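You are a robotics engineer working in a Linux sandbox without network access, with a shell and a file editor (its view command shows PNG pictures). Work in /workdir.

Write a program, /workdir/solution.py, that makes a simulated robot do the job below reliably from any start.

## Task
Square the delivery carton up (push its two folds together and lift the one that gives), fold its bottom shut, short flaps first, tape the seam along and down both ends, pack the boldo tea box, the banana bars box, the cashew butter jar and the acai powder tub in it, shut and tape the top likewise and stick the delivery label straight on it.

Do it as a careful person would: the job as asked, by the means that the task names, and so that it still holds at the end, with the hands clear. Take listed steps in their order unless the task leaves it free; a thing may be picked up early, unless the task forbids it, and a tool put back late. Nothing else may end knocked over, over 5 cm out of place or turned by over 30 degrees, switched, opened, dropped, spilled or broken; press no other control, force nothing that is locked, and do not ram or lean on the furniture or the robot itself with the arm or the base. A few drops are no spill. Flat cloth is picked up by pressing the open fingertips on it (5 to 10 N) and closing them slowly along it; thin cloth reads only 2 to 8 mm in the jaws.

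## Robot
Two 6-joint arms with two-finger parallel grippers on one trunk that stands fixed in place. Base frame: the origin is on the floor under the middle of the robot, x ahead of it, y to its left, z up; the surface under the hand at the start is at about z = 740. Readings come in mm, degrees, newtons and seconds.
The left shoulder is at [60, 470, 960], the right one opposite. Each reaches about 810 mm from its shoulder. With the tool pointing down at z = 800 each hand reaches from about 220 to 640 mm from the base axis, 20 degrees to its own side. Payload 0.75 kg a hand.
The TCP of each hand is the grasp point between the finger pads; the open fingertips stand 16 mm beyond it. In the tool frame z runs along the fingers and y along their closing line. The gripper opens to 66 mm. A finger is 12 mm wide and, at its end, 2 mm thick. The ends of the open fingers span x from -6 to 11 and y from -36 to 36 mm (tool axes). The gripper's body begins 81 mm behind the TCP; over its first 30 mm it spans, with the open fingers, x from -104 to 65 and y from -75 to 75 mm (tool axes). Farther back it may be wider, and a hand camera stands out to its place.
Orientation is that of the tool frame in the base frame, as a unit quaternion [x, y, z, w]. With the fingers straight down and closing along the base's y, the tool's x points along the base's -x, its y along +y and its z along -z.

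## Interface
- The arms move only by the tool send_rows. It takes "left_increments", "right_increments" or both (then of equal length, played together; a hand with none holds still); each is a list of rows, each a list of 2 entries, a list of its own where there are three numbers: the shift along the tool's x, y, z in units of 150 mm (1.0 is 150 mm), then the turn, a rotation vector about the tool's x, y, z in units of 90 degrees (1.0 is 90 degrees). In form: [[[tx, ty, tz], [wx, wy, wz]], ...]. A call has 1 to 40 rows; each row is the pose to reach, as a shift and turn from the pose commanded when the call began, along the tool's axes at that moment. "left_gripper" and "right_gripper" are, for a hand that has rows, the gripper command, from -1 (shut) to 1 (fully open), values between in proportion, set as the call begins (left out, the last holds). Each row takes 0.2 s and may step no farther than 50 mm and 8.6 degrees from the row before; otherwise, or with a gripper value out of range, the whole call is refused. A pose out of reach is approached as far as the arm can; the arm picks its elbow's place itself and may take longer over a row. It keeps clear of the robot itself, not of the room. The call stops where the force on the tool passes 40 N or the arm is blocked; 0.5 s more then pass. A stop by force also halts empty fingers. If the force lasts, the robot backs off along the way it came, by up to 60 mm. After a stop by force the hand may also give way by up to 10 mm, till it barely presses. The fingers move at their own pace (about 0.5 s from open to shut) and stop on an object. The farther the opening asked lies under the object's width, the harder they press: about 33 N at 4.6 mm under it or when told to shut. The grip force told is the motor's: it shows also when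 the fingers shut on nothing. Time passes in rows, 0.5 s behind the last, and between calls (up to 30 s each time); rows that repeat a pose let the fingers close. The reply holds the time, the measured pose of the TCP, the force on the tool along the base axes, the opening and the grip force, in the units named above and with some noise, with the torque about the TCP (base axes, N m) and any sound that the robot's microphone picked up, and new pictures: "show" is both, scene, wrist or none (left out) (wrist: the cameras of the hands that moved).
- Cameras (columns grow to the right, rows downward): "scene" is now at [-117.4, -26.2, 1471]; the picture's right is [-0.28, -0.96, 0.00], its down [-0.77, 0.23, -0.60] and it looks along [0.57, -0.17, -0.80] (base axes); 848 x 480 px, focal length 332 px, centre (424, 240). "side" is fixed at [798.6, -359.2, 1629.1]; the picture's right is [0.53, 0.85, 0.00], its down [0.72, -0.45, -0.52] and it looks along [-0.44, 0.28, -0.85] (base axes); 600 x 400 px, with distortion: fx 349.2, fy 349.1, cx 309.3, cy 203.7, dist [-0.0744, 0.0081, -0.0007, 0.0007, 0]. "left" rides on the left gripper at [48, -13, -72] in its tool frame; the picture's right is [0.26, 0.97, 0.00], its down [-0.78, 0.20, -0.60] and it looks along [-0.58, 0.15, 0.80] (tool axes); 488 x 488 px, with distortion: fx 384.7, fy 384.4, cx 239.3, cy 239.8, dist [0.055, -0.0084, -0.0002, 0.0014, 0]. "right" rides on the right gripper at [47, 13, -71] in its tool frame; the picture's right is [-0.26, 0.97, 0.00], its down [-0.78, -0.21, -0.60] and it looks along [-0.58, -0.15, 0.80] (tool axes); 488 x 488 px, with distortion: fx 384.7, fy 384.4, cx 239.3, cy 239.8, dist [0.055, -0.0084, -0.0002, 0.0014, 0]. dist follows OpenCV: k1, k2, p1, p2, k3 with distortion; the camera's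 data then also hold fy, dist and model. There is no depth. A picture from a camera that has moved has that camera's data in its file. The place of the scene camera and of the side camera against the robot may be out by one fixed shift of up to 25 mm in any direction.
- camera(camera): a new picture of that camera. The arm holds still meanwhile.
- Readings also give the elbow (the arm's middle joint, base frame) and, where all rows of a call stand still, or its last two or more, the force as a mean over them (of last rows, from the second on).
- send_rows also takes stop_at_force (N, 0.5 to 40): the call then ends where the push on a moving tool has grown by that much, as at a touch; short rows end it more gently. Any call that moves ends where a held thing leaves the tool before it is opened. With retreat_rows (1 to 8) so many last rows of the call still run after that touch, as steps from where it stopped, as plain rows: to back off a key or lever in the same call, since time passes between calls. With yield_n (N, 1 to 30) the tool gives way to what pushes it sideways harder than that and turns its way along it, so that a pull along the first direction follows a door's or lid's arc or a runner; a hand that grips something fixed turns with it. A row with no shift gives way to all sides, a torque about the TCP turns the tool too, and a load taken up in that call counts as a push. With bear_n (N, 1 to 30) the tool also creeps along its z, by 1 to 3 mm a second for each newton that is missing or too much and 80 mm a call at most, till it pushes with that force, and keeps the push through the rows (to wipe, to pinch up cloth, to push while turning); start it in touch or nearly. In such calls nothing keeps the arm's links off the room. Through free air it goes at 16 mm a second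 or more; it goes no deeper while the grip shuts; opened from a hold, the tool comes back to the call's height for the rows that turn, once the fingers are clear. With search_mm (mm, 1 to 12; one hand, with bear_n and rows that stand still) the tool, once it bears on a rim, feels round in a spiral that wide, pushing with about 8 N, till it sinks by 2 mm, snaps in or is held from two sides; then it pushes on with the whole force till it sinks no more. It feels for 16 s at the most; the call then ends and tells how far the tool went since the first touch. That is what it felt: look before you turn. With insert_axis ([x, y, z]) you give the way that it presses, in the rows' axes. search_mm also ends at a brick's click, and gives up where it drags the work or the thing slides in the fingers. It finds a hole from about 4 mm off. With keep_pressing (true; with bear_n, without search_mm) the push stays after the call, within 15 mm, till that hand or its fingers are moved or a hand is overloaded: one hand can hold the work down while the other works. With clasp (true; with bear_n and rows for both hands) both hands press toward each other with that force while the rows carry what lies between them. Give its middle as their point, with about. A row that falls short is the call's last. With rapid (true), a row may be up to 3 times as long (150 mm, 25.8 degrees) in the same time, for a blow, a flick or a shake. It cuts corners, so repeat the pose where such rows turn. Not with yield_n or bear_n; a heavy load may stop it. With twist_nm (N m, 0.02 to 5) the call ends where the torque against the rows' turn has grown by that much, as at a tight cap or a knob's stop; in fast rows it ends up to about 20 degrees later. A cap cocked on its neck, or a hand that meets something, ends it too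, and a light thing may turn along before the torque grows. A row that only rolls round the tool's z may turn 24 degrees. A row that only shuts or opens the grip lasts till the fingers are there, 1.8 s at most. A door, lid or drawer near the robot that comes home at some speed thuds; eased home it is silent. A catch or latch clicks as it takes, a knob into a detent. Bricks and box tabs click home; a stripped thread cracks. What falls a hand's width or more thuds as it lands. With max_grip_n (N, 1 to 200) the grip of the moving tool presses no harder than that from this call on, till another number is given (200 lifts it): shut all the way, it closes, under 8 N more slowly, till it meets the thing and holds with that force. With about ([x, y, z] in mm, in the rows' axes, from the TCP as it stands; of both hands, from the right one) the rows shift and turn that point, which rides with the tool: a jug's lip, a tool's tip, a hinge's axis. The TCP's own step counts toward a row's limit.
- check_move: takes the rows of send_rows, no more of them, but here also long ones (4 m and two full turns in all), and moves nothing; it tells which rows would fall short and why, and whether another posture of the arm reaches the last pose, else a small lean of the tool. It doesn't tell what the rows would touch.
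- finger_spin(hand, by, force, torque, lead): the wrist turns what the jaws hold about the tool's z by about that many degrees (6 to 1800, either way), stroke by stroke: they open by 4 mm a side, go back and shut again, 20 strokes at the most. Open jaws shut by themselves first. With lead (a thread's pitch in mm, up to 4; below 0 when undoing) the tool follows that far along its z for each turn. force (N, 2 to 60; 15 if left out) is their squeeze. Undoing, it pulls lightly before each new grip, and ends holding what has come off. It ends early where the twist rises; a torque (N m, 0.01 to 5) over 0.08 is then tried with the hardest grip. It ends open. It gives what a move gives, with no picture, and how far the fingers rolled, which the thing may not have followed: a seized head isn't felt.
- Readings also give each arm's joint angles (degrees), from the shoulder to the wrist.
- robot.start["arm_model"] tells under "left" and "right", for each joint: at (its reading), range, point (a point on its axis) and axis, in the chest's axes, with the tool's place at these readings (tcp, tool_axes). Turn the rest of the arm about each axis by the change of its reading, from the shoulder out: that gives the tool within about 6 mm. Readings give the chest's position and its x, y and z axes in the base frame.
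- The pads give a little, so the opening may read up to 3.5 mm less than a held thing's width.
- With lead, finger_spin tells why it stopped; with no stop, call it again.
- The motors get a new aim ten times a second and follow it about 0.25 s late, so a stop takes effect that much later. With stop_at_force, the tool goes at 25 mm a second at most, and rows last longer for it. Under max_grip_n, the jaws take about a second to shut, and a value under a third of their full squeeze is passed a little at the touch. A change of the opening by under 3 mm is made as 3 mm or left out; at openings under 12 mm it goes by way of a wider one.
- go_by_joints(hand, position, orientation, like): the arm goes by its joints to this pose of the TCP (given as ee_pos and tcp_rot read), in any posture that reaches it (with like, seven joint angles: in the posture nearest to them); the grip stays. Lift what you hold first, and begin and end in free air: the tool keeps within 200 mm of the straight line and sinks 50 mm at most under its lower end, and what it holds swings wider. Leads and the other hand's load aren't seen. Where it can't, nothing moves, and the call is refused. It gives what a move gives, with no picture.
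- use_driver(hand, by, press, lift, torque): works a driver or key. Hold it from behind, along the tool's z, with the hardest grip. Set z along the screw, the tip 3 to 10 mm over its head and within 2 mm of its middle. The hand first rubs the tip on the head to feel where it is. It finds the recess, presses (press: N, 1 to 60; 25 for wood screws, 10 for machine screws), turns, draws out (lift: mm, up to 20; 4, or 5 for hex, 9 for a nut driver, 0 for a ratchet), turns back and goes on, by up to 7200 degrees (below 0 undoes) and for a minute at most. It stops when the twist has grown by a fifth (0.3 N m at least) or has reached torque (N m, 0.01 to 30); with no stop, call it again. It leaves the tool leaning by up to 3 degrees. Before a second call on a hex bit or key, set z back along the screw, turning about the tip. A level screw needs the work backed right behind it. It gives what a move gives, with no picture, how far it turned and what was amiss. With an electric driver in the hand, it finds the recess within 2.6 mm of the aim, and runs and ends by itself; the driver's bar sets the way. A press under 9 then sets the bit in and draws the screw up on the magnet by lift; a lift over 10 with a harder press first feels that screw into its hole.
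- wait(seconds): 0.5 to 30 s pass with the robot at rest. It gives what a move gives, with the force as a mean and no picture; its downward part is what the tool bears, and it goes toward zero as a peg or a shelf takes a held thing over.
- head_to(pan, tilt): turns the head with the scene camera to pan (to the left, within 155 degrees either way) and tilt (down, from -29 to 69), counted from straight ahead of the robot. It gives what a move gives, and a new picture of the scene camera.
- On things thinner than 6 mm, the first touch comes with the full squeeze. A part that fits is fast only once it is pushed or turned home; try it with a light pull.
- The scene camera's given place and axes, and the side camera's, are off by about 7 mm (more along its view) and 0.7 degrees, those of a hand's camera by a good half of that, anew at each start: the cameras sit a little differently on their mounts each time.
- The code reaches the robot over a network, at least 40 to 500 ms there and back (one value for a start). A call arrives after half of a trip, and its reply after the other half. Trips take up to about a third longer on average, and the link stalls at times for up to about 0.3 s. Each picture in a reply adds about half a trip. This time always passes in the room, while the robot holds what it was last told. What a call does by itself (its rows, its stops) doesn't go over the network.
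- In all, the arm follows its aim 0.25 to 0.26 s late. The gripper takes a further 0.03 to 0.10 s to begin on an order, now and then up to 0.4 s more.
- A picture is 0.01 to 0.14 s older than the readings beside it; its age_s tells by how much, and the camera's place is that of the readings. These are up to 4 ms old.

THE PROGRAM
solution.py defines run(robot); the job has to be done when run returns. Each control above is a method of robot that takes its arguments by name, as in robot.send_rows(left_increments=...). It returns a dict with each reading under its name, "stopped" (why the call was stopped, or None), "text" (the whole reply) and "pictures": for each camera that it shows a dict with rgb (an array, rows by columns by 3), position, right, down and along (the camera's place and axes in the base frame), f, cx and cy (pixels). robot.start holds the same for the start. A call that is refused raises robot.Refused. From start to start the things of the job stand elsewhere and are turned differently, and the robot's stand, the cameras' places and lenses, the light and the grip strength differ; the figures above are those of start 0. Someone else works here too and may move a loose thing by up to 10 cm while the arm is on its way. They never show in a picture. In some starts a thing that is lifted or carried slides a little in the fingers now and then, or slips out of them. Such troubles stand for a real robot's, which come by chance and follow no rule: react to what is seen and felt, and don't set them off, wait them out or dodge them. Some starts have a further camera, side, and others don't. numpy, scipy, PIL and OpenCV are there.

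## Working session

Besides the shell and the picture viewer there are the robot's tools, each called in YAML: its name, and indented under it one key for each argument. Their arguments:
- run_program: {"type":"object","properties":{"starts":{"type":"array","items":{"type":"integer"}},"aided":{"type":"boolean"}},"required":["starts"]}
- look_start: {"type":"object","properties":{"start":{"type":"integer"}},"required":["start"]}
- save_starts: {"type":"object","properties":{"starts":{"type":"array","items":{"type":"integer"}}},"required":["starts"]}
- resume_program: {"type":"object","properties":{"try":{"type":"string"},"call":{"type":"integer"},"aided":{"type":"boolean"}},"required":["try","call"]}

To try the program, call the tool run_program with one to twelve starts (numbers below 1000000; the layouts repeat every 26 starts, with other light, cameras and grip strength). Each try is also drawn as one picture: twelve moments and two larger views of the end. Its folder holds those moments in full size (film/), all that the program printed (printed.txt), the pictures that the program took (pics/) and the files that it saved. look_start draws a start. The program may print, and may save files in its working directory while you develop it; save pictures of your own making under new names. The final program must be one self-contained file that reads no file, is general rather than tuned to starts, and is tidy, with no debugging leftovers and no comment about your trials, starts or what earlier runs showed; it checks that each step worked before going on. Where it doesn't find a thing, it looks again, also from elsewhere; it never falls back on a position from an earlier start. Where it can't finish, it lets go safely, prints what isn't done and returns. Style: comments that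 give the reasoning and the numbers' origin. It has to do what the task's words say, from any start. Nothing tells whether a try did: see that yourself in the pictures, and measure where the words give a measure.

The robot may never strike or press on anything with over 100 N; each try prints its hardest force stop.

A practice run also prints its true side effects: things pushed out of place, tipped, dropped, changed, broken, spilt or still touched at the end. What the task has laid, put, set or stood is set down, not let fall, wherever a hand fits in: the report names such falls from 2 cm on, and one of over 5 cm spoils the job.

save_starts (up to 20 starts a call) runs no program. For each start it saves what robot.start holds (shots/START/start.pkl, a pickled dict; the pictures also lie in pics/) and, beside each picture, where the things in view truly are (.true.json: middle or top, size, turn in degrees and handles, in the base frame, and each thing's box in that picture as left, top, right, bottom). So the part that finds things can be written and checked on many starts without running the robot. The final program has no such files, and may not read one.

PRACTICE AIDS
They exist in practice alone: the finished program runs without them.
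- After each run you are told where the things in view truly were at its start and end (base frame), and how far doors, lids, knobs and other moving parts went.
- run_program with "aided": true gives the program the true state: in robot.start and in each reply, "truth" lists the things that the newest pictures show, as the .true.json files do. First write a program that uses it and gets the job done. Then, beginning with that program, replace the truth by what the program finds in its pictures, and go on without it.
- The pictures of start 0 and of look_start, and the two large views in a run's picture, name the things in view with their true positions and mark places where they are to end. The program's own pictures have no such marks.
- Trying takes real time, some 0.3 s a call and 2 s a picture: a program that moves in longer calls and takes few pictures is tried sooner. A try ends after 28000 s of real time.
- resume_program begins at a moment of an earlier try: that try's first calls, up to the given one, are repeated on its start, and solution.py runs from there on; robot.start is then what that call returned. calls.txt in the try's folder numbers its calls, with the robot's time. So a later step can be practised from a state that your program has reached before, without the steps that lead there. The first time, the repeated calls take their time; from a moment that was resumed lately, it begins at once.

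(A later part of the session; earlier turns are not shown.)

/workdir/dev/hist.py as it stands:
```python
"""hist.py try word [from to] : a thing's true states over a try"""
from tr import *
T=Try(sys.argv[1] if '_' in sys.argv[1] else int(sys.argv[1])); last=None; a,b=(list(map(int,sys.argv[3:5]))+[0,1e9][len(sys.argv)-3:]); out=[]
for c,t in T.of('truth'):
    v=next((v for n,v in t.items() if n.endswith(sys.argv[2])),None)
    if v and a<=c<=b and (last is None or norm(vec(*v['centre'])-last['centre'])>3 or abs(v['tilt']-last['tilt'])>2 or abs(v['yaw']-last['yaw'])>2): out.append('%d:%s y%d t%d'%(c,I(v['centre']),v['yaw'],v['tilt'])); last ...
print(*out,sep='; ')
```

```bash
cd /workdir && sed -n 44,108p src/45_ways.py; ./lg 15 '== 1' 90
```

```text
    Pushed on that line the carton's middle bulges, and the tip lifts the fold along its arc. Then
    both tips on the upper wall take it past square, to 134 degrees; it springs back to about 90.
    """
    for lean, tilt, flip in options((42, 38, 48), (0, 6, 10), (0, 180)):
        def at(corner, lean, out=0, up=0):
            R = leaning(-X, lean)
            fold = vec(LONG / 2 + 1 + SHORT * cos(corner) + out, 0, 2.3 + SHORT * sin(corner) + up)
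            return tip_at(fold + 26 * R[:, 1], R @ rot_z(flip))

        def on(corner, up=0):
            R = leaning(-X, tilt * (corner - 90) / 44, flip)
            return tip_at(vec(LONG / 2 - 29 + SHORT * cos(corner), 0, 5 + SHORT * sin(corner) + up + 26 * abs(R[2, 1])), R)
        yield dict(over=leg(at(FLAT, lean, 15, 35)),
                   touch=leg(at(FLAT, lean, 15, 5), at(FLAT, lean, 15, -9), push=-6 * Z),
                   level=leg(at(FLAT, lean, 16), at(FLAT, lean, 6), pace=5), meet=leg(at(FLAT, lean), pace=4, push=-4 * X),
                   squeeze=leg(at(FLAT, lean), at(FLAT, lean), push=-28 * X),
                   start=leg(at(6, lean), at(16, lean), at(24, lean), pace=6, push=-28 * X),
                   harder=leg(push=-38 * X), hardest=leg(push=-48 * X),
                   rise=leg(at(34, lean - 2), at(45, 36), pace=18, push=(-13, 0, -4)),
                   stand=leg(at(60, 30), at(80, 20), pace=18, push=(-5, 0, -3)),
                   hold=leg(at(85, 0, 0, 2), pace=8, push=-8 * Z),
                   past=leg(*map(on, (90, 100, 115, 128, 134)), pace=15, push=-6 * Z),
                   back=leg(*map(on, (120, 105, 90)), pace=12, push=-4 * Z),
                   ease=leg(on(90, 10), pace=2), away=leg(on(90, 35), pace=20))


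def tip_up_path(state, goal):
    """Poses of the lying carton's middle on the way to standing bottom up at a goal (place, yaw)."""
    p, R = compose((state[:3], rot_z(state[3])), lying_middle(state[4]))
    end, yaw = goal[:3] - Z * HIGH / 2, wrap(goal[3] - state[3] + 90, 180) - 90
    # The lift lets the flaps' corners, 150 mm from the middle, swing past the table.
    steps = ((0, 0, p[2] - end[2]), (0, 0, -16), (30, 0, 39), (60, 0.2, 49), (90, 0.5, 39), (90, 1, 29), (89, 1, 0))
    return [(np.r_[(p + (end - p) * tip / 90)[:2], end[2] + up], rot_z(yaw * share) @ R @ rot_x(-tip))
            for tip, share, up in steps]


def tip_up_ways(path, corner):
    """A pinch on the upper bottom flap, 42 mm deep, carries the empty carton."""
    pinch = rot_z(corner) @ X * SHORT / 2 + vec(0, BOARD / 2, HIGH / 2 + 34)
    for yaw, flip in options((20, 10, 30, 0, 40, -10), (0, 180)):
        def at(out=0, dip=6):
            return tip_at(pinch + out * Z, tool(rot_y(yaw) @ rot_x(-dip) @ -Z, Y) @ rot_z(flip))
        carried = [compose(pose, at()) for pose in path]
        yield dict(over=leg(compose(path[0], at(60, 20))), pinch=leg(compose(path[0], at(15, 20)), carried[0], pace=20),
                   lift=leg(*carried[1:3], pace=25), carry=leg(*carried[3:-1], pace=25), down=leg(carried[-1], pace=8),
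                   away=leg(shifted(carried[-1], 60 * Z), pace=30))


def steer_ways(path, depth):
    """A pinch on the upright right flap, so deep, slides the standing carton along a path of poses."""
    for lean, along, roll in options((0, 15, 28, -15, 40), (0, -25, -55), (90, -90)):
        def at(pose, up):
            return compose(pose, tip_at(vec(along, -(SHORT + BOARD) / 2, FLAP - depth + up), leaning(X, lean, roll)))
        yield dict(over=leg(at(path[0], depth + 20)), pinch=leg(at(path[0], 0), pace=20),
                   slide=leg(*(at(pose, 3) for pose in path[1:]), pace=12), away=leg(at(path[-1], depth + 20), pace=30))


def shove_ways(path):
    """Upright fingertips, one on each folded long flap, slide the standing carton along a path of poses."""
    for along, flip in options((0, -25), (0, 180)):
        on = [compose(pose, tip_at(vec(along, 0, BOARD + 2), leaning(Y, 0, flip))) for pose in path]
        yield dict(over=leg(shifted(on[0], 75 * Z)), slide=leg(*on, pace=10, push=-22 * Z),
                   away=leg(shifted(on[-1], 75 * Z), pace=20))


--- /workdir/runs/082_start15
== 1 square the carton up #53 t112 real 309
    see boldo tea box [57, 58] 0.46 [323,73,740,5] d[-1,-1,0,1]
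  #59 t155 over L m[0,0,4] F[-1,8,2] o66 
  #62 t158 down L m[0,0,-2] F[-2,6,5] o66 W2 
  #65 t162 up L m[-1,1,1] F[2,-7,-7] o49 W2 
  #69 t168 down L m[-1,0,2] F[-4,2,5] o49 
  #72 t171 up L m[-2,1,-1] F[1,-1,-6] o66 
    see boldo tea box [74] 0.64 [432,351,740,7] d[2,1,0,0]
    see banana bars box [80, 81] 0.47 [450,-15,739,-51] d[0,-1,0,-2]
  #82 t187 over L m[2,-3,4] F[11,-1,-4] o63 
  #86 t190 down L m[-3,2,-3] F[2,-1,4] o63 C[456,-224,742] y-54 t0 W2 
  #89 t194 up L m[-4,2,-5] F[2,0,-9] o44 C[456,-224,742] y-54 t0 W2 
  #92 t201 down L m[-1,1,2] F[-5,0,9] o44 C[456,-224,742] y-54 t0 
  #95 t205 up L m[0,0,-1] F[0,0,-5] o63 C[456,-224,742] y-54 t0 
    see banana bars box [97] 0.55 [330,311,739,-55] d[1,0,0,0]
    see carton [101] 0.58 [461,-219,740,-54,2] d[0,1,0,0,0]
  #103 t223 slide R m[3,-4,-1] F[11,1,1] o0 C[466,-179,746] y-97 t2 W2 
  #105 t224 away R m[0,1,-2] F[-2,1,-6] o0 C[468,-179,742] y-98 t0 W2 
    see carton [107] 0.41 [461,-174,740,-95,2] d[64,-12,0,-11,0]
    see carton [109] 0.56 [473,-174,740,-97,2] d[12,0,0,-2,0]
  EXC Trouble: the carton has been moved < confirm:1628 < drag:1881 < square:1922 < go:2445
  RECOVER
    see leaflet [112] 0.50 [733,-157,740,3] d[0,0,0,0]
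    see tape gun [112] 0.64 [422,-575,769,-9] d[0,0,0,0]
    see label feeder [112] 0.53 [612,59,740,17] d[0,0,0,-1]
    see cashew butter jar [112] 0.61 [328,191,740,0] d[0,0,0,0]
    see acai powder tub [112] 0.58 [471,210,739,0] d[0,0,0,0]
    see carton [112] 0.58 [472,-174,740,-97,2] d[0,0,0,0,0]
    see boldo tea box [112] 0.64 [432,351,740,7] d[0,0,0,0]
    see banana bars box [112] 0.56 [331,311,739,-55] d[0,0,0,0]
    see carton [112] 0.58 [472,-174,740,-97,2] d[0,0,0,0,0]
== 1 square the carton up #112 t241 real 487
    see carton [114] 0.58 [473,-174,740,-97,2] d[1,0,0,0,0]
  #116 t253 slide R m[6,-5,2] F[11,7,3] o0 C[426,-165,742] y-86 t0 W2 
  #118 t254 away R m[0,1,1] F[0,0,-6] o0 C[425,-165,742] y-86 t0 W2 
    see carton [120] 0.61 [427,-162,740,-85,2] d[7,-2,0,4,0]
    see carton [122] 0.59 [427,-161,740,-85,2] d[0,1,0,0,0]
  #124 t266 slide R m[3,-3,0] F[10,1,2] o0 C[424,-164,746] y-89 t2 W2 
  #126 t268 away R m[0,0,0] F[0,-1,-5] o0 C[425,-164,742] y-90 t0 W2 
    see carton [128] 0.56 [426,-160,740,-90,2] d[6,0,0,0,0]
    see carton [135, 136, 137] 0.49 [427,-160,740,-90,2] d[2,0,0,0,0]
  #138 t291 over L m[1,2,-1] F[-4,-3,3] o0 R m[2,0,2] F[-2,-4,-1] o50 
  #142 t295 touch L m[-2,3,1] F[-15,-12,18] o0 R m[2,1,2] F[1,-11,13] o49 C[425,-164,742] y-90 t0 W2 
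  #144 t297 meet L m[-5,6,-1] F[-9,-6,6] o0 C[425,-164,742] y-90 t0 W2 
  #146 t298 level R m[0,0,1] F[2,10,-6] o50 C[425,-164,742] y-90 t0 W2 
  #148 t300 meet R m[-4,-1,1] F[2,9,-6] o50 C[426,-160,742] y-91 t0 W2 
  #150 t302 squeeze L m[-3,5,-1] F[-26,-9,6] o0 R m[-6,-5,2] F[16,8,-7] o52 C[425,-158,742] y-91 t0 W2 
  #152 t305 start L m[-1,4,-1] F[-23,-8,5] o0 R m[-6,-5,5] F[14,5,-1] o51 C[425,-159,742] y-91 t0 W25 
  #154 t306 rise L m[0,2,-1] F[-14,-6,6] o0 R m[-4,-3,2] F[6,-1,-3] o50 C[425,-161,742] y-91 t0 W46 
  #156 t309 stand L m[2,2,-1] F[-8,-4,6] o0 R m[-1,-4,0] F[5,-9,0] o50 C[425,-164,742] y-91 t0 W80 
  #158 t310 hold R m[3,-1,1] F[6,-9,7] o50 C[425,-164,742] y-91 t0 W84 
  #160 t312 away L m[-1,-1,-2] F[6,7,-4] o0 C[425,-161,742] y-91 t0 W28 
    see carton [162] 0.16 [427,-160,740,-90,85] NO
  EXC Trouble: the carton is not where it should be < follow:1622 < square:1939 < go:2445
  RECOVER
    see leaflet [166] 0.50 [734,-157,740,3] d[0,0,0,0]
    see tape gun [166] 0.64 [422,-575,769,-9] d[0,0,0,0]
    see label feeder [166] 0.53 [612,59,740,17] d[0,0,0,0]
    see cashew butter jar [166] 0.61 [328,191,740,0] d[0,0,0,0]
    see acai powder tub [166] 0.57 [471,210,739,0] d[0,0,0,0]
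    see boldo tea box [166] 0.64 [432,351,740,7] d[0,0,0,0]
    see banana bars box [166] 0.56 [330,311,739,-55] d[0,0,0,0]
    see carton [166] 0.15 [427,-160,740,-90,85] NO
    see carton [166] 0.15 [427,-160,740,-90,85] NO
    see carton [170] 0.44 [429,-159,740,-90,85] d[1,1,0,-1,0]
== 1 square the carton up #171 t335 real 640
    see carton [178, 179, 180] 0.14 [429,-159,740,-90,85] NO
  EXC Trouble: the carton is not where it should be < follow:1622 < confirm:1627 < reach:1664 < square:1925 < go:2445
  RECOVER
    see leaflet [184] 0.50 [734,-157,740,3] d[0,0,0,0]
    see tape gun [184] 0.64 [423,-576,769,-9] d[0,0,0,0]
    see label feeder [184] 0.52 [612,59,740,17] d[0,0,0,0]
    see cashew butter jar [184] 0.60 [328,191,740,0] d[0,0,0,0]
    see acai powder tub [184] 0.57 [471,210,739,0] d[0,0,0,0]
    see boldo tea box [184] 0.64 [432,351,740,7] d[0,0,0,0]
    see banana bars box [184] 0.55 [331,311,739,-56] d[0,0,0,0]
    see carton [184] 0.14 [429,-159,740,-90,85] NO
    see carton [184] 0.14 [429,-159,740,-90,85] NO
    see carton [188] 0.44 [430,-161,740,-90,84] d[2,-2,0,0,0]
PRINT Gave up, as the carton is not where it should be. Not done: square the carton up; stand it bottom up; shut the bottom; tape the bottom; turn the carton over; pack t
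END #189 t377 real 711
```

```bash
cd /workdir && ./lg 7 '== 1' 70; cat dev/tr.py dev/pics.py
```

```text
--- /workdir/runs/082_start7
== 1 square the carton up #53 t129 real 320
    see cashew butter jar [57, 58] 0.38 [467,107,742,0] d[-1,-1,0,0]
  #59 t174 over L m[0,0,-2] F[0,-1,2] o66 
  #63 t178 down L m[-2,-1,-1] F[-4,3,5] o66 C[438,-309,742] y-110 t0 W2 
  #66 t183 up L m[-1,0,-4] F[5,-7,-10] o53 C[438,-309,742] y-110 t0 W2 
  #71 t192 down L m[0,1,1] F[-4,4,3] o53 C[438,-309,742] y-110 t0 
  #74 t196 up L m[0,1,-1] F[0,0,-6] o66 C[438,-309,742] y-110 t0 
    see cashew butter jar [76] 0.60 [373,271,742,-6] d[3,0,0,0]
    see banana bars box [82, 83] 0.46 [445,-4,742,-76] d[0,0,0,0]
  #84 t216 over L m[0,0,1] F[8,5,-6] o63 
  #86 t217 down L m[0,1,0] F[-7,-5,6] o63 C[438,-309,742] y-110 t0 W2 
  #89 t223 up L m[0,-1,-1] F[11,6,-9] o44 C[438,-309,742] y-110 t0 W2 
  #94 t231 down L m[2,-1,1] F[-8,1,4] o44 C[438,-309,742] y-110 t0 
  #97 t235 up L m[1,-1,1] F[9,-2,-7] o63 C[438,-309,742] y-110 t0 
    see banana bars box [99] 0.55 [532,250,742,-49] d[1,1,0,1]
    see boldo tea box [103, 104] 0.57 [346,-27,742,-78] d[0,0,0,0]
  #105 t251 over L m[1,0,1] F[11,6,-7] o66 
  #107 t253 down L m[1,1,0] F[-8,-3,6] o66 C[438,-309,742] y-110 t0 W2 
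  #110 t258 up L m[2,1,1] F[10,4,-8] o49 C[438,-309,742] y-110 t0 W2 
  #117 t270 down L m[-1,0,0] F[-7,6,6] o49 C[438,-309,742] y-110 t0 W2 
  #120 t274 up L m[0,1,1] F[6,-4,-7] o66 C[438,-309,742] y-110 t0 W2 
    see boldo tea box [122] 0.64 [551,131,742,-10] d[2,1,0,0]
    see carton [126] 0.57 [438,-309,742,-110,2] d[-1,0,0,0,0]
  #128 t296 slide R m[13,-15,0] F[-7,-12,16] o0 C[400,-142,742] y-153 t0 W2 
  #130 t298 away R m[-2,1,1] F[0,2,-7] o0 C[396,-140,742] y-152 t0 W2 
    see carton [132] 0.01 [430,-159,742,-97,2] NO
  EXC Trouble: the carton is not where it should be < follow:1622 < drag:1885 < square:1922 < go:2445
  RECOVER
    see leaflet [134] 0.53 [653,-346,743,-4] d[-1,1,0,0]
    see tape gun [134] 0.65 [454,-673,771,-8] d[-1,0,0,0]
    see label feeder [134] 0.49 [633,-13,742,26] d[2,0,0,-1]
    see acai powder tub [134] 0.56 [425,208,741,0] d[0,1,0,0]
    see carton [134] 0.01 [430,-159,742,-97,2] NO
    see cashew butter jar [134] 0.61 [373,271,742,-6] d[0,0,0,0]
    see banana bars box [134] 0.55 [533,250,742,-50] d[0,0,0,0]
    see boldo tea box [134] 0.64 [551,131,742,-10] d[0,0,0,0]
    see carton [134] 0.49 [393,-139,742,-149,2] d[-37,20,0,-52,0]
== 1 square the carton up #134 t306 real 573
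    see carton [136] 0.56 [394,-139,742,-150,2] d[1,0,0,-1,0]
  #138 t318 slide R m[4,-6,0] F[7,5,3] o0 C[388,-126,742] y-149 t0 W2 
  #140 t320 away R m[0,-1,1] F[1,0,-6] o0 C[388,-126,742] y-149 t0 W2 
    see carton [142] 0.59 [388,-125,742,-149,2] d[8,4,0,-5,0]
    see carton [144] 0.58 [388,-125,742,-149,2] d[0,0,0,0,0]
  #146 t335 slide R m[5,-5,1] F[13,10,1] o0 C[388,-125,742] y-149 t0 W2 
  #148 t337 away R m[-1,1,2] F[0,0,-6] o0 C[386,-126,742] y-149 t0 W2 
    see carton [150] 0.57 [382,-126,742,-148,2] d[5,0,0,-1,0]
    see carton [152] 0.53 [382,-126,742,-148,2] d[1,0,0,0,0]
  ! 153 send_rows ['stops so far: 1, the hardest at 40 N', 'stopped in row 10 (right hand): the force on the tool passed its limit at 40 N
  EXC Trouble: a move was stopped: stopped in row 10 (right hand): the force on the tool passed its limit at 40 N < lose_track:353 < play:383 < move:417 < do:702 < do:238
  RECOVER
  ! 154 send_rows ['stops so far: 1, the hardest at 40 N'] None
  ! 155 send_rows ['stops so far: 1, the hardest at 40 N'] None
  ! 156 send_rows ['stops so far: 1, the hardest at 40 N'] None
    see leaflet [157] 0.53 [652,-346,743,-4] d[0,0,0,0]
    see tape gun [157] 0.65 [454,-673,771,-9] d[0,0,0,0]
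    see label feeder [157] 0.49 [634,-13,742,25] d[1,0,0,0]
    see acai powder tub [157] 0.56 [425,209,741,0] d[0,0,0,0]
    see cashew butter jar [157] 0.60 [373,271,742,-6] d[0,0,0,0]
    see banana bars box [157] 0.55 [533,250,742,-50] d[0,0,0,0]
    see boldo tea box [157] 0.63 [551,131,742,-10] d[0,0,0,0]
    see carton [157] 0.53 [376,-124,742,-148,2] d[-6,1,0,0,0]
    see carton [157] 0.56 [374,-125,742,-148,2] d[-2,0,0,0,0]
== 1 square the carton up #157 t360 real 660
  ! 158 send_rows ['stops so far: 1, the hardest at 40 N'] None
    see carton [159] 0.56 [373,-124,742,-148,2] d[-1,0,0,0,0]
  ! 160 send_rows ['stops so far: 1, the hardest at 40 N'] None
  #161 t372 slide R m[-1,-3,0] F[-9,-8,7] o0 C[374,-122,742] y-148 t0 W2 
  ! 162 send_rows ['stops so far: 1, the hardest at 40 N'] None
  #163 t374 away R m[5,0,12] F[0,1,-6] o0 C[374,-122,742] y-148 t0 W2 
  ! 164 send_rows ['stops so far: 1, the hardest at 40 N'] None
"""reading a try's trace"""
from pv import *
DRY=True; exec(open('/workdir/dev/dbg.py').read().split('def freeze')[1].split('def trace_back')[0].join(['import io\ndef freeze','']))
def I(v): return str(np.round(v).astype(int).tolist()).replace(' ','')
class Try:
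    def __init__(s,name):
        if isinstance(name,int): name=sorted(glob.glob(f'/workdir/runs/*_start{name}'))[-1]
        s.d=d=name if '/' in name else '/workdir/runs/'+name; s.R=[]; f=open(d+'/trace.pkl','rb')
        while f.peek(1): s.R.append(pickle.load(f))
        s.cal=next((r[2:] for r in s.R if r[1]=='cal'),None)
    def of(s,kind): return [(r[0],)+r[2:] for r in s.R if r[1]==kind]
    def job(s,call=1e9):
        """the job as at the last refit/grip up to a call"""
        class F: start=None
        j=Job(F); thaw(j,[r for r in s.R if r[1] in('refit','grip') and r[0]<=call][-1][-1],True); return j
    def view(s,id,j=None):
        _,cam,q,o=[r for r in s.of('view') if r[0]==id][0]; ids=[r[0] for r in s.of('view') if r[1]==cam]; f=sorted(glob.glob(f'{s.d}/pics/*_{cam}.png'),key=lambda f:int(f.split('/')[-1].split('_')[0]))[ids.index(id)-len(ids)-(cam=='scene')][:-4]; c=json.load(open(f+'.json')); c['rgb']=cv2.imread(f+'.png')[:,:,::-1].copy()
        v=View(cam,c,q,o); v.id=id; return (j or s.job()).develop(v)
    def truth(s,call=1e9):
        T={}
        for c,t in s.of('truth'):
            if c<=call: T.update(t)
        return T
    def read(s,call): return [r for r in s.of('read') if r[0]<=call][-1][2]
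def show(ims,n=4):
    cv2.imwrite('/workdir/v/a.png',grid(ims,min(n,len(ims))))
if os.path.exists('/workdir/v/a.png'): os.remove('/workdir/v/a.png')
"""pics.py try:call[,call] .. : the carton in those pictures"""
from tr import *
ims=[]; S=int(os.environ.get('S',380))
for a in sys.argv[1:]:
  n,cs=a.split(':'); T=Try(n if '_' in n else int(n))
  for c in cs.split(','):
    c=pickle.load(open(f'{T.d}/{c}.pkl','rb'))[1] if c[0]=='c' else int(c)
    c=max(r[0] for r in T.of('view') if r[0]<=c); j=T.job(max(c,T.of('refit')[0][0])); v=T.view(c,j); t={t.name.split()[-1]:t for t in [j.carton,j.gun,j.feeder]}[os.environ.get('T','carton')]
    if v.name!='scene': ims.append(cv2.resize(v.rgb[::-1,::-1,::-1],(S,S))); continue
    m=v.project(t.state[:3]+vec(0,0,float(os.environ.get('UP',0)))); k=S/float(os.environ.get('B',200))
    a=cv2.warpAffine(np.ascontiguousarray(v.rgb[:,:,::-1]),np.array([[k,0,S/2-k*m[0]],[0,k,S/2-k*m[1]]]),(S,S),flags=cv2.INTER_CUBIC); cv2.putText(a,f'{n}:{c}',(4,16),0,.6,(255,0,255),2); ims.append(a)
show(ims,int(os.environ.get('N',4)))
```

```bash
cd /workdir/dev && B=260 S=400 N=4 python3 pics.py 15:156,158,160,162 7:126,128,132,152
```

```text
(no output)
```

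View /workdir/v/a.png

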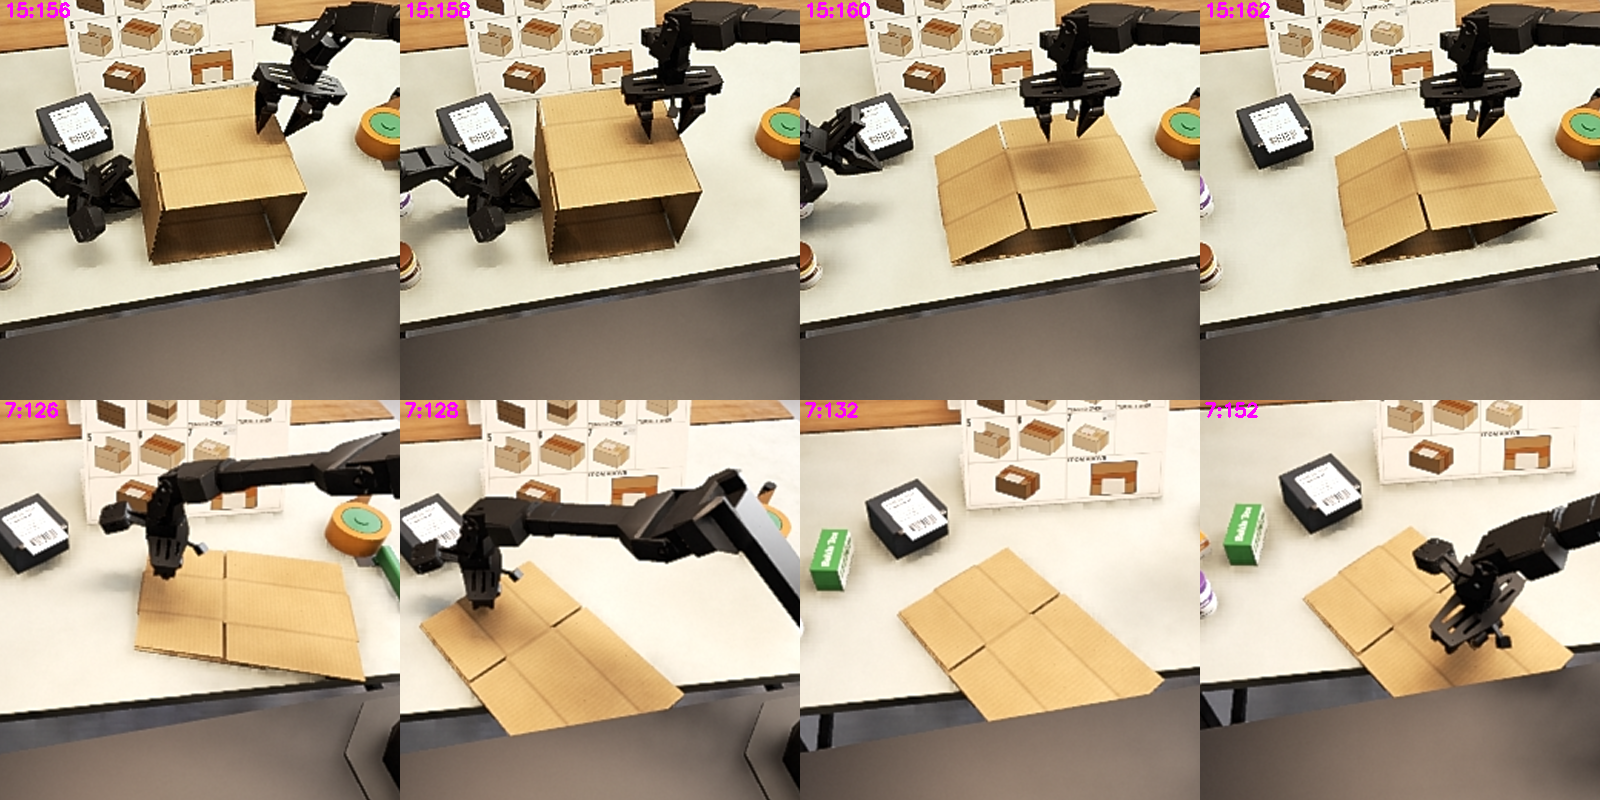

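```bash
cd /workdir && W=150 ./lg 19 '== 6' 64 | grep -v 'see \(leaflet\|tape gun\|label\|cashew\|acai\|banana\)' ; ls runs/082_start7; cd dev; python3 hist.py 082_start19 "tea box" 380 470 | tail -30
```

```text
--- /workdir/runs/082_start19
== 6 pack the boldo tea box #314 t556 real 1202
    see carton [318] 0.43 [429,-218,842,33,1,-2,0,3,90] d[0,0,0,0,0,-1,0,0,0]
  #320 t568 pinch R m[-1,0,0] F[2,1,3] o36 C[389,-154,792] y31 t90 W87 B:?,89,?,90 
  #323 t572 slide R m[0,2,-1] F[11,5,-2] o2 C[461,-210,793] y-27 t89 W87 B:?,89,?,90 
  #326 t576 away R m[-1,0,-2] F[1,0,-6] o36 C[461,-210,792] y-27 t90 W87 B:?,89,?,90 
    see carton [327] 0.48 [426,-278,842,-27,2,-1,-1,1,90] d[-4,2,0,0,2,0,-1,-3,0]
    see boldo tea box [332, 333] 0.47 [411,429,739,-162] d[-2,-1,0,0]
  #334 t588 over L m[0,-1,-2] F[-5,1,-1] o66 
  #337 t591 down L m[0,1,2] F[4,-4,6] o66 C[461,-210,792] y-27 t90 
  #340 t596 up L m[1,1,0] F[-5,6,-8] o48 C[461,-210,792] y-27 t90 
  #347 t606 down L m[-1,0,0] F[-5,9,6] o48 C[461,-210,792] y-27 t90 W87 B:89,89,90,90 
  #350 t609 up L m[-2,-1,1] F[6,-10,-8] o66 C[461,-210,792] y-27 t90 W87 B:89,89,90,90 
    see boldo tea box [352] 0.65 [350,-69,739,94] d[0,0,0,0]
    see boldo tea box [355, 356] 0.58 [350,-70,739,94] d[0,0,0,0]
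  #357 t622 over R m[0,0,0] F[-9,9,0] o66 
  #359 t623 down R m[2,-1,1] F[3,-2,4] o66 C[461,-210,792] y-27 t90 W87 B:89,89,90,90 
  #362 t629 up R m[1,1,0] F[2,-1,-7] o48 C[461,-210,792] y-27 t90 W87 B:89,89,90,90 
    see carton [366, 367] 0.46 [425,-277,842,-27,1,-1,-1,0,90] d[-1,1,0,0,-1,0,0,0,0]
  #368 t636 over R m[1,-1,2] F[8,7,1] o48 
  #371 t640 near R m[-3,0,1] F[1,1,3] o48 
  #375 t644 down R m[6,2,14] F[5,-6,27] o48 C[450,-205,813] y-28 t90 W87 B:89,89,90,90 T:32,?,0,0 
  #377 t645 up R m[-2,-1,1] F[0,0,-7] o48 C[454,-207,792] y-27 t90 W87 B:89,?,90,90 T:8,0,0,0 
  #379 t647 away R m[-3,0,-1] F[-1,1,-7] o48 C[454,-207,792] y-27 t90 W87 B:89,?,90,? T:8,0,0,0 
  EXC Trouble: the boldo tea box does not go in < pack:2232 < go:2445
  RECOVER
  #383 t654 down R m[-1,0,0] F[2,2,4] o48 C[454,-207,792] y-27 t90 W87 B:89,89,90,90 T:8,?,0,0 
  #386 t657 up R m[-2,-2,0] F[0,0,-6] o66 C[454,-207,792] y-27 t90 W87 B:89,89,90,90 T:8,?,0,0 
    see carton [388] 0.49 [421,-275,842,-27,3,-1,4,0,90] d[-4,2,0,0,3,-1,4,0,0]
    see boldo tea box [388] 0.66 [350,-71,739,94] d[1,-1,0,0]
    see carton [388] 0.51 [420,-274,842,-27,2,0,7,0,90] d[-1,1,0,0,-1,0,2,0,0]
== 6 pack the boldo tea box #388 t661 real 1379
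    see boldo tea box [391, 392] 0.56 [350,-72,739,94] d[0,0,0,1]
  #393 t671 over R m[2,-1,0] F[-7,6,1] o66 
  #397 t674 down R m[2,1,1] F[2,-2,4] o66 C[454,-207,792] y-27 t90 W87 B:89,89,90,90 T:8,?,0,0 
  #400 t679 up R m[0,0,0] F[0,0,-8] o48 C[454,-207,792] y-27 t90 W87 B:89,89,90,90 T:8,?,0,0 
    see carton [403, 404] 0.49 [419,-274,842,-27,1,0,8,0,90] d[-1,0,0,0,-1,0,1,0,0]
  #405 t686 over R m[0,-1,-1] F[8,10,2] o48 
  #406 t688 near R m[-1,-2,0] F[1,2,4] o48 
  #410 t691 down R m[9,3,12] F[4,-4,23] o48 C[444,-203,811] y-28 t90 W87 B:89,89,90,90 T:41,?,0,0 
  #412 t693 up R m[1,-1,-1] F[0,0,-8] o48 C[451,-206,792] y-28 t90 W87 B:89,?,90,90 T:15,0,0,0 
  #414 t695 away R m[0,-3,-1] F[1,0,-6] o48 C[450,-206,792] y-28 t90 W87 B:89,?,90,? T:14,0,0,0 
  EXC Trouble: the boldo tea box does not go in < pack:2232 < go:2445
  RECOVER
  #420 t703 down R m[-1,2,1] F[0,2,4] o48 C[450,-206,792] y-28 t90 W87 B:89,89,90,90 T:14,?,0,0 
  #423 t706 up R m[0,1,0] F[1,1,-6] o66 C[450,-206,792] y-28 t90 W87 B:89,89,90,90 T:14,?,0,0 
    see carton [425] 0.51 [416,-273,842,-28,3,-1,8,0,90] d[-3,1,0,-1,3,-1,8,0,0]
    see boldo tea box [425] 0.65 [349,-71,739,94] d[0,-2,0,-1]
    see carton [425] 0.52 [415,-272,842,-28,3,-1,11,0,90] d[-1,0,0,0,0,0,4,0,0]
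== 6 pack the boldo tea box #425 t710 real 1474
    see boldo tea box [427, 428] 0.58 [350,-72,739,94] d[0,-1,0,0]
  #429 t721 over R m[1,2,0] F[3,-2,4] o66 
  #433 t724 down R m[1,2,0] F[2,-2,4] o66 C[450,-206,792] y-28 t90 W87 B:89,89,90,90 T:14,?,0,0 
calls.txt
ck0.pkl
ck1.pkl
end.pkl
film
film.png
log.txt
pics
printed.txt
solution.py
trace.pkl
380:[352,-72,810] y-86 t0; 382:[352,-73,774] y-86 t0; 384:[353,-74,770] y-86 t0; 399:[353,-75,815] y-86 t0; 401:[372,-239,987] y-118 t18; 402:[369,-240,986] y-118 t18; 406:[368,-241,869] y-118 t17; 409:[379,-241,801] y-119 t17; 411:[370,-242,838] y-118 t17; 413:[368,-242,958] y-118 t16; 415:[369,-242,988] y-118 t16; 416:[350,-77,810] y-86 t3; 417:[352,-77,806] y-87 t4; 419:[352,-74,773] y-87 t3; 421:[352,-74,770] y-87 t0; 435:[351,-75,817] y-86 t0; 437:[368,-238,990] y-118 t18; 438:[365,-236,988] y-118 t18; 445:[368,-242,874] y-116 t19; 446:[364,-238,873] y-116 t19; 447:[365,-240,877] y-116 t19; 448:[369,-240,801] y-117 t19; 450:[366,-244,789] y-122 t7; 451:[363,-241,777] y-121 t0; 462:[392,-269,779] y-122 t1
```

```bash
cd /workdir/dev && B=200 S=400 N=4 python3 pics.py 19:362,366,367,375,433,449,451,455; for s in 8 14 3 11 20; do echo "-- $s"; sed -n '/== 6/,/== 10/p' ../runs/082_start$s/log.txt | grep -A1 ' near R' | grep ' down R' | cut -c1-140; done
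```

```text
-- 8
-- 14
  #410 t712 down R m[1,-1,1] F[2,1,4] o49 C[531,-214,792] y-27 t90 W87 B:89,89,90,90 T:0,?,0,-1 
  #458 t778 down R m[0,-1,0] F[2,0,4] o44 C[531,-214,792] y-27 t90 W87 B:89,89,90,90 T:?,0,0,-1 
  #511 t849 down R m[0,-2,0] F[-1,0,2] o53 C[531,-214,792] y-27 t90 W87 B:89,89,90,90 T:0,?,?,-1 
  #566 t925 down R m[-1,-1,-1] F[2,1,3] o49 C[531,-214,792] y-27 t90 W87 B:89,89,90,90 
-- 3
  #447 t748 down R m[-1,-3,1] F[1,1,4] o49 C[460,-205,792] y-26 t90 W87 B:89,89,90,90 
  #501 t814 down R m[-3,0,0] F[1,1,3] o44 C[461,-205,792] y-26 t90 W87 B:89,89,90,90 
  #555 t886 down R m[1,-2,2] F[1,3,3] o53 C[461,-205,792] y-26 t90 W87 B:89,89,90,90 
  #606 t953 down R m[1,0,0] F[2,0,4] o49 C[460,-205,792] y-26 t90 W87 B:89,89,90,90 
-- 11
  #398 t723 down R m[0,0,0] F[2,2,4] o48 C[462,-206,792] y-26 t90 W87 B:89,89,90,90 T:0,?,0,-1 
  #456 t806 down R m[1,-2,-1] F[1,1,2] o44 C[462,-206,792] y-26 t90 W87 B:89,89,90,90 T:?,0,0,-1 
  #511 t886 down R m[2,-1,3] F[2,3,3] o53 C[462,-206,792] y-26 t90 W87 B:89,89,90,90 T:?,?,0,-1 
  #560 t958 down R m[-1,1,0] F[2,2,4] o48 C[462,-206,792] y-26 t90 W87 B:89,89,90,90 
-- 20
  #463 t740 down R m[-1,1,1] F[1,1,3] o48 C[521,-208,792] y-27 t90 W87 B:89,89,90,90 T:0,?,0,-1 
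  #517 t800 down R m[-2,2,0] F[1,2,3] o44 C[520,-207,792] y-27 t90 W87 B:89,89,90,90 T:?,0,0,-1 
  #570 t862 down R m[3,0,3] F[2,1,5] o51 C[520,-207,792] y-27 t90 W87 B:89,89,90,90 T:?,?,0,-1 
  #628 t929 down R m[-1,4,3] F[1,0,4] o49 C[520,-207,792] y-27 t90 W87 B:89,89,90,90 
```

View /workdir/v/a.png

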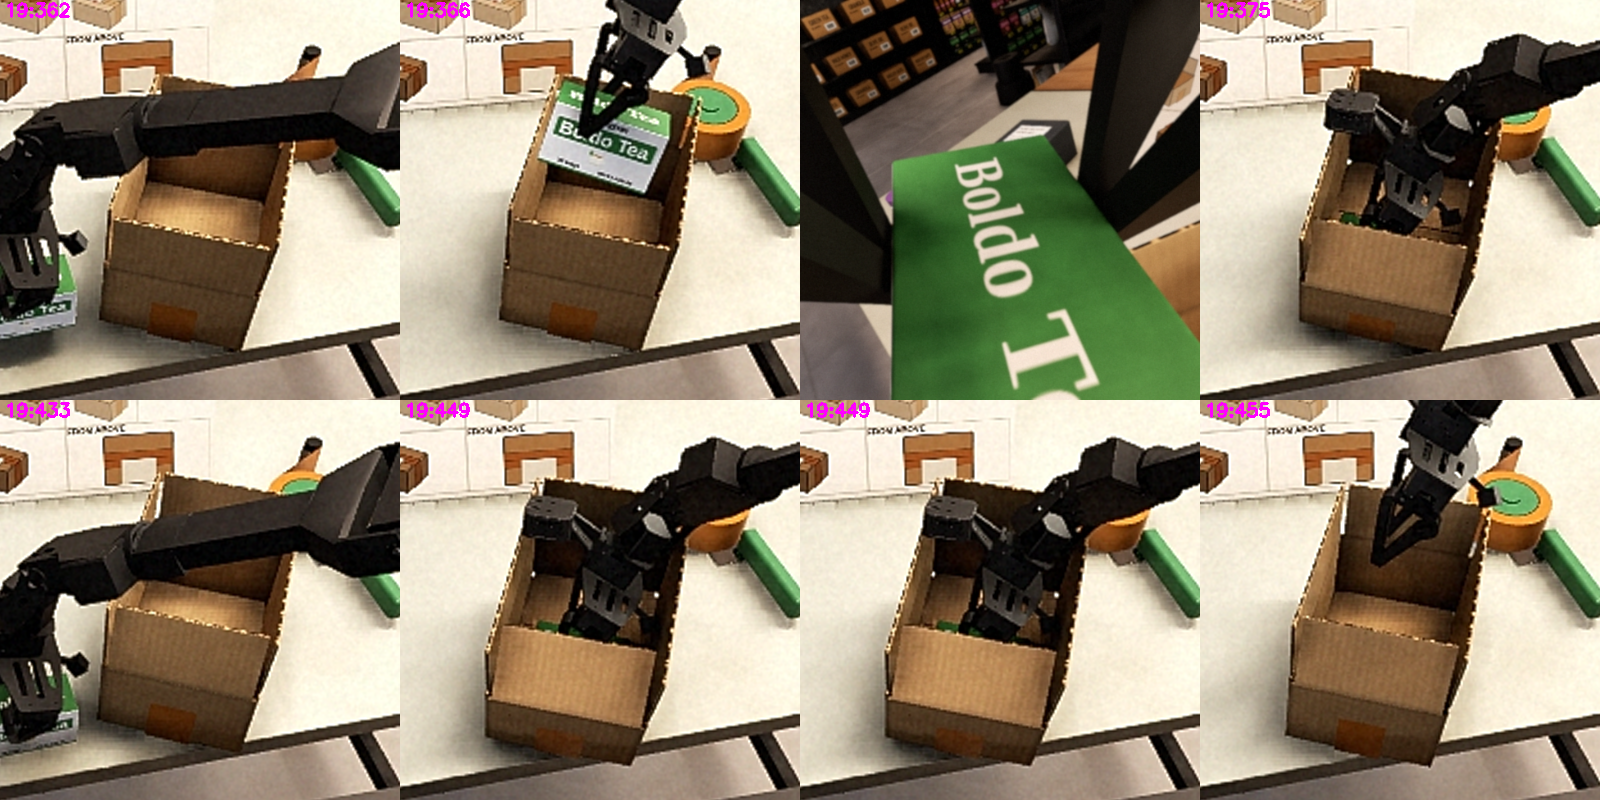

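```bash
cd /workdir && W=140 ./lg 8 '== 4' 52 | grep -v 'see \(leaflet\|label\|cashew\|acai\|banana\|boldo\)' | sed "s/send_rows \['heard: //; s/'\] None//"
```

```text
--- /workdir/runs/082_start8
== 4 tape the bottom #251 t451 real 921
    see carton [257, 258] 0.43 [432,-131,916,-25,85,51,89,50,0] d[0,0,0,0,-3,-1,1,-2,0]
  #259 t465 over L m[0,0,1] F[-10,9,-2] o66 
  #260 t466 near L m[-1,0,0] F[2,-2,3] o66 
  #262 t468 press L m[-2,2,-4] F[10,-7,23] o66 C[470,-63,866] y155 t90 W88 B:90,90,90,90 T:?,0,1,? 
    see carton [263] 0.54 [432,-131,916,-25,90,89,90,91,0] d[0,0,0,0,0,-1,0,1,0]
    see tape gun [264] 0.68 [467,-519,767,11] d[0,0,0,0]
    see tape gun [266, 267] 0.63 [467,-519,767,11] d[0,0,0,0]
  #268 t476 over R m[-1,1,0] F[1,-1,2] o46 
  #270 t477 down R m[-2,0,-1] F[2,0,3] o46 C[470,-63,866] y155 t90 W88 B:90,90,90,90 
  #273 t483 up R m[-1,1,-1] F[10,-8,-11] o22 C[470,-63,866] y155 t90 W88 B:90,90,90,90 
    grip [ 0.5 -0.   2.2] [-1.5  3.9  0.2]
  #280 t498 behind R m[2,-1,-5] F[1,0,0] o22 W88 B:90,90,90,90 T:?,0,1,? 
  ! 283 rip
  #284 t502 stick R m[-5,0,2] F[7,1,-12] o24 W88 B:90,90,90,90 T:?,0,1,? 
  ! 285 rip
  #286 t504 climb R m[-5,1,4] F[6,1,-11] o25 W88 B:90,90,90,90 T:?,0,1,? 
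  #288 t505 ease R m[-1,-1,0] F[15,8,-6] o22 W88 B:90,90,90,90 T:?,0,1,? 
  #290 t508 mount R m[0,0,4] F[12,9,-4] o22 W88 B:90,90,90,90 T:?,0,1,? 
  ! 291 rip, rip
  #292 t511 begin R m[2,-2,4] F[8,7,6] o22 W88 B:90,90,90,90 T:?,0,1,? 
  #294 t512 away L m[-2,0,2] F[1,-2,-7] o66 W88 B:90,90,90,90 T:?,0,1,? 
  ! 296 rip, rip
  #297 t521 run R m[0,-1,5] F[5,5,7] o22 W88 B:90,90,90,90 T:?,0,?,1 
  ! 298 rip
  #299 t523 edge R m[-3,0,-7] F[1,3,0] o22 W88 B:90,90,90,90 T:?,0,?,1 
  #301 t528 dip R m[2,-2,-8] F[1,1,1] o22 W88 B:90,90,90,90 T:?,0,1,1 
  #306 t537 press L m[-8,-6,-4] F[4,-3,24] o65 W88 B:90,90,90,90 T:?,0,-5,? 
  #308 t540 dismount R m[0,-2,-3] F[-1,1,2] o22 W88 B:90,90,90,90 T:?,0,-5,? 
  #310 t542 lean R m[18,2,-3] F[-1,2,1] o22 W88 B:90,90,90,90 T:?,0,-5,? 
  #312 t544 upper R m[19,2,-5] F[0,0,0] o22 W88 B:90,90,90,90 T:?,0,-5,? 
  #314 t546 lean R m[23,1,-4] F[-3,6,-13] o22 W88 B:90,90,90,90 T:?,0,-5,? 
  #316 t548 upper R m[23,2,-6] F[-1,1,1] o22 W88 B:90,90,90,90 T:?,0,-5,? 
  #318 t550 lean R m[22,1,-4] F[-4,6,-14] o22 W88 B:90,90,90,90 T:?,0,-5,? 
  #320 t552 upper R m[23,1,-6] F[0,-2,2] o22 W88 B:90,90,90,90 T:?,0,-5,? 
  #322 t554 cut0 R m[9,0,-3] F[-7,9,-11] o22 W88 B:90,90,90,90 T:?,?,-5,7 
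  #324 t556 cut1 R m[8,-1,-4] F[-4,7,-12] o22 W88 B:90,90,90,90 T:?,0,-5,? 
  #326 t557 cut2 R m[1,-1,-4] F[-3,1,-13] o22 W88 B:90,90,90,90 T:?,0,-5,? 
  #328 t559 cut3 R m[5,-2,-4] F[-3,0,-12] o22 W88 B:90,90,90,90 T:?,0,-5,? 
  #330 t560 cut4 R m[6,0,-4] F[0,-1,2] o22 W88 B:90,90,90,90 T:?,0,-5,? 
  ! 331 snap
  #332 t562 away R m[-1,-1,-6] F[-1,2,-10] o22 W88 B:90,90,90,90 T:?,0,-5,? 
  #334 t564 away L m[0,1,2] F[2,-1,-7] o66 W88 B:90,90,90,90 T:?,0,-1,? 
  #342 t586 down R m[0,0,0] F[8,-3,-5] o22 W88 B:90,?,?,90 T:0,?,?,1 
  #345 t589 up R m[-1,-2,1] F[0,0,-7] o45 W88 B:90,?,90,90 T:0,?,?,1 
    see carton [346] 0.05 [432,-131,916,-25,90,89,90,91,0] NO
  EXC Trouble: the carton is not where it should be < follow:1622 < tape:2166 < go:2445
  RECOVER
```

```bash
cd /workdir && cat src/20_rig.py | sed -n 60,197p; cat dev/t3.py
```

```text
    def call(self, name, **arguments):
        reply = getattr(self.robot, name)(**arguments)
        if "time_s" in reply:
            self.now = reply
        for line in re.findall(r"heard: (.*)", reply["text"]):
            self.heard += re.findall(r"\w+", line)
        return reply

    def read_joints(self, hand):
        return np.delete(vec(*self.now[hand + "_joint angles"]), 2)

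    def read_pose(self, hand):
        return vec(*self.now[hand + "_ee_pos"]), Rotation.from_quat(self.now[hand + "_tcp_rot"]).as_matrix()

    def joints(self, hand):
        return self.read_joints(hand) + self.arms[hand].zero

    def pose(self, hand):
        """Where the TCP truly is. The read pose is finer than the rounded joint angles."""
        (p, R), (p0, R0) = forward(hand, self.joints(hand)), forward(hand, self.read_joints(hand))
        read = self.read_pose(hand)
        return read[0] + p - p0, R @ R0.T @ read[1]

    def miss(self, hand):
        return self.pose(hand)[0] - self.arms[hand].aim[0]

    def opening(self, hand):
        return self.now[hand + "_opening"]

    def swing(self, hand, q):
        """Go to a posture by the robot's own joint move, which also crosses a straight wrist."""
        arm = self.arms[hand]
        if arm.q is None:
            arm.q = self.joints(hand)
        before = arm.q, arm.way, arm.trim
        arm.trim, arm.push = np.zeros(6), np.zeros(3)
        command = arm.command(q)
        p, R = forward(hand, command)
        try:
            reply = self.call("go_by_joints", hand=hand, position=p.tolist(),
                              orientation=Rotation.from_matrix(R).as_quat().tolist(),
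                              like=np.insert(command, 2, 0).tolist())
        except self.robot.Refused as why:
            arm.q, arm.way, arm.trim = before
            raise Trouble(f"the {hand} arm refuses a joint move: {why}")
        arm.sent = p, R
        if reply["stopped"]:
            self.lose_track(reply["stopped"])

    def lose_track(self, why):
        """After a stop the robot takes the measured poses as the commanded ones."""
        for hand, arm in self.arms.items():
            arm.q, arm.sent, arm.trim = self.joints(hand), self.read_pose(hand), np.zeros(6)
        raise Trouble(f"a move was stopped: {why}")

    def play(self, tracks, grip=None, push=None, **options):
        """Send tracks of joint angles, a row each. By hand: grip, openings in mm; push, forces in N."""
        for hand in tracks:
            self.arms[hand].push = (push or {}).get(hand, np.zeros(3))
        rows = [[forward(hand, self.arms[hand].command(q)) for hand, q in zip(tracks, step)]
                for step in zip(*tracks.values())]
        for _ in range(len(rows) // 20 + 8):
            rows = split_rows([self.arms[hand].sent for hand in tracks], rows)
            arguments = {key: value for key, value in options.items() if key != "show" or len(rows) <= 40}
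            for hand, poses in zip(tracks, zip(*rows[:40])):
                p0, R0 = self.arms[hand].sent
                arguments[hand + "_increments"] = [
                    [(R0.T @ (p - p0) / 150).tolist(), (turn_of(R0.T @ R) / 90).tolist()] for p, R in poses]
                if grip and hand in grip:
                    arguments[hand + "_gripper"] = float(2 * grip[hand] / WIDE - 1)
            try:
                reply, done = self.call("send_rows", **arguments), 40
            except self.robot.Refused as why:
                for hand in tracks:
                    self.arms[hand].q = self.joints(hand)
                raise Trouble(f"a move was refused: {why}")
            for hand, pose in zip(tracks, rows[:40][-1]):
                self.arms[hand].sent = self.read_pose(hand) if reply["stopped"] else pose
            # A board that touches both open fingers counts as held, and the call ends when it leaves one.
            loss = re.search(r"row (\d+) \((\w+) hand\): the held thing left", reply["stopped"] or "")
            if loss and not self.arms[loss[2]].load:
                done = max(0, int(loss[1]) - 2)
            elif reply["stopped"] or "out of reach" in reply["text"]:
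                self.lose_track(reply["stopped"] or "a row fell short")
            rows = rows[done:]
            if not rows:
                return reply
        self.lose_track("something keeps catching in the fingers")

    def tracks(self, ways, pace=ROW_MM, start=None):
        """Joint angles along straight lines through each hand's poses, the hands in step."""
        q = {hand: (start or {}).get(hand, self.arms[hand].q) for hand in ways}
        tracks = {hand: [] for hand in ways}
        for leg in range(len(next(iter(ways.values())))):
            ends = {hand: (forward(hand, q[hand]), ways[hand][leg]) for hand in ways}
            rows = max(max(norm(b[0] - a[0]) / pace, norm(turn_of(a[1].T @ b[1])) / ROW_DEG)
                       for a, b in ends.values())
            step = 1 / max(1, np.ceil(rows - 1e-6))
            done = 0.0
            while done < 1 - 1e-6:
                # Near a straight wrist the forearm spins fast, so the row is cut down.
                for share in (1, 0.5, 0.25, 0.12):
                    t = min(1.0, done + step * share)
                    new = {hand: posture(hand, between(*ends[hand], t), q[hand][4]) for hand in ways}
                    if all(new[hand] is not None and np.abs(new[hand] - q[hand]).max() < ROW_JOINT
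                           for hand in ways):
                        break
                else:
                    raise Trouble("out of reach: " + ", ".join(
                        f"{hand} {ends[hand][1][0].round()} from {q[hand].round()}" for hand in ways))
                q, done = new, t
                for hand in ways:
                    tracks[hand].append(q[hand])
        return tracks

    def move(self, ways, pace=ROW_MM, grip=None, push=None):
        """Move each hand through its list of poses; pace is in mm a row."""
        return self.play(self.tracks(ways, pace), grip, push)

    def grip(self, rows=3, force=200, **openings):
        """Set openings. The rows give a late gripper time: 0.5 s to begin and 0.5 s to shut."""
        return self.play({hand: [self.arms[hand].q] * rows for hand in openings}, openings, max_grip_n=force)

    def settle(self, *hands, within=1.5):
        """Correct what the joints still miss their aim by. Only for a hand in free air."""
        for _ in range(2):
            off = [hand for hand in hands if norm(self.miss(hand)) > within]
            if not off:
                return
            for hand in off:
                arm = self.arms[hand]
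                error = np.clip(arm.q - self.joints(hand), -1.5, 1.5)
                error[np.abs(error) < 0.12] = 0
                arm.trim = arm.trim + error
                arm.way = np.where(error != 0, np.sign(error), arm.way)
            self.play({hand: [self.arms[hand].q] for hand in off})


"""t3.py try.. : the roller's path in the carton's frame"""
from tr import *
import re
for n in sys.argv[1:]:
    T=Try(n if '_' in n else int(n)); L=open(T.d+'/log.txt').read().split('\n'); print('--',n); out=[]
    for l in L:
        if l.startswith('    grip'):
            d=np.array(re.findall(r'-?[\d.]+',l),float); c=T.of('grip')[len([1 for m in L[:L.index(l)] if m.startswith('    grip')])][0]; j=T.job(c); grip=compose(j.held['right'][1],(d[:3],turn(d[3:]))); out.append('\n')
        if 'heard' in l and out: out.append(''.join(w[0] for w in re.findall('rip|snap',l)).upper())
        m=re.match(r'  #(\d+) t\d+ (%s) R'%os.environ.get('P','behind|stick|climb|mount|begin|run|dip|dismount|lean|descend|cut.'),l)
        if m and out:
            r=T.read(int(m[1]))['right']; p,R=compose(inverse(j.carton.pose),compose(r['pose'],grip)); 
            out.append('%s%s h%d'%(m[2][:4],I(p+R@ROLLER-Z*BOARD/2),atan2(-R[2,0],R[0,0]))+(' y%d r%d'%(atan2(R[0,2],-R[1,2]),atan2(R[2,2],-R[1,2])) if os.environ.get('A') else '')+(' M%d o%.1f m%s'%(100*(j.carton.pose[1].T@r['M'])[1],r['o'],I(j.carton.pose[1].T@(r['pose'][0]-forward('right',r['q'])[0]))) if os.environ.get('F') else '')+';')
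    print(*out)
```

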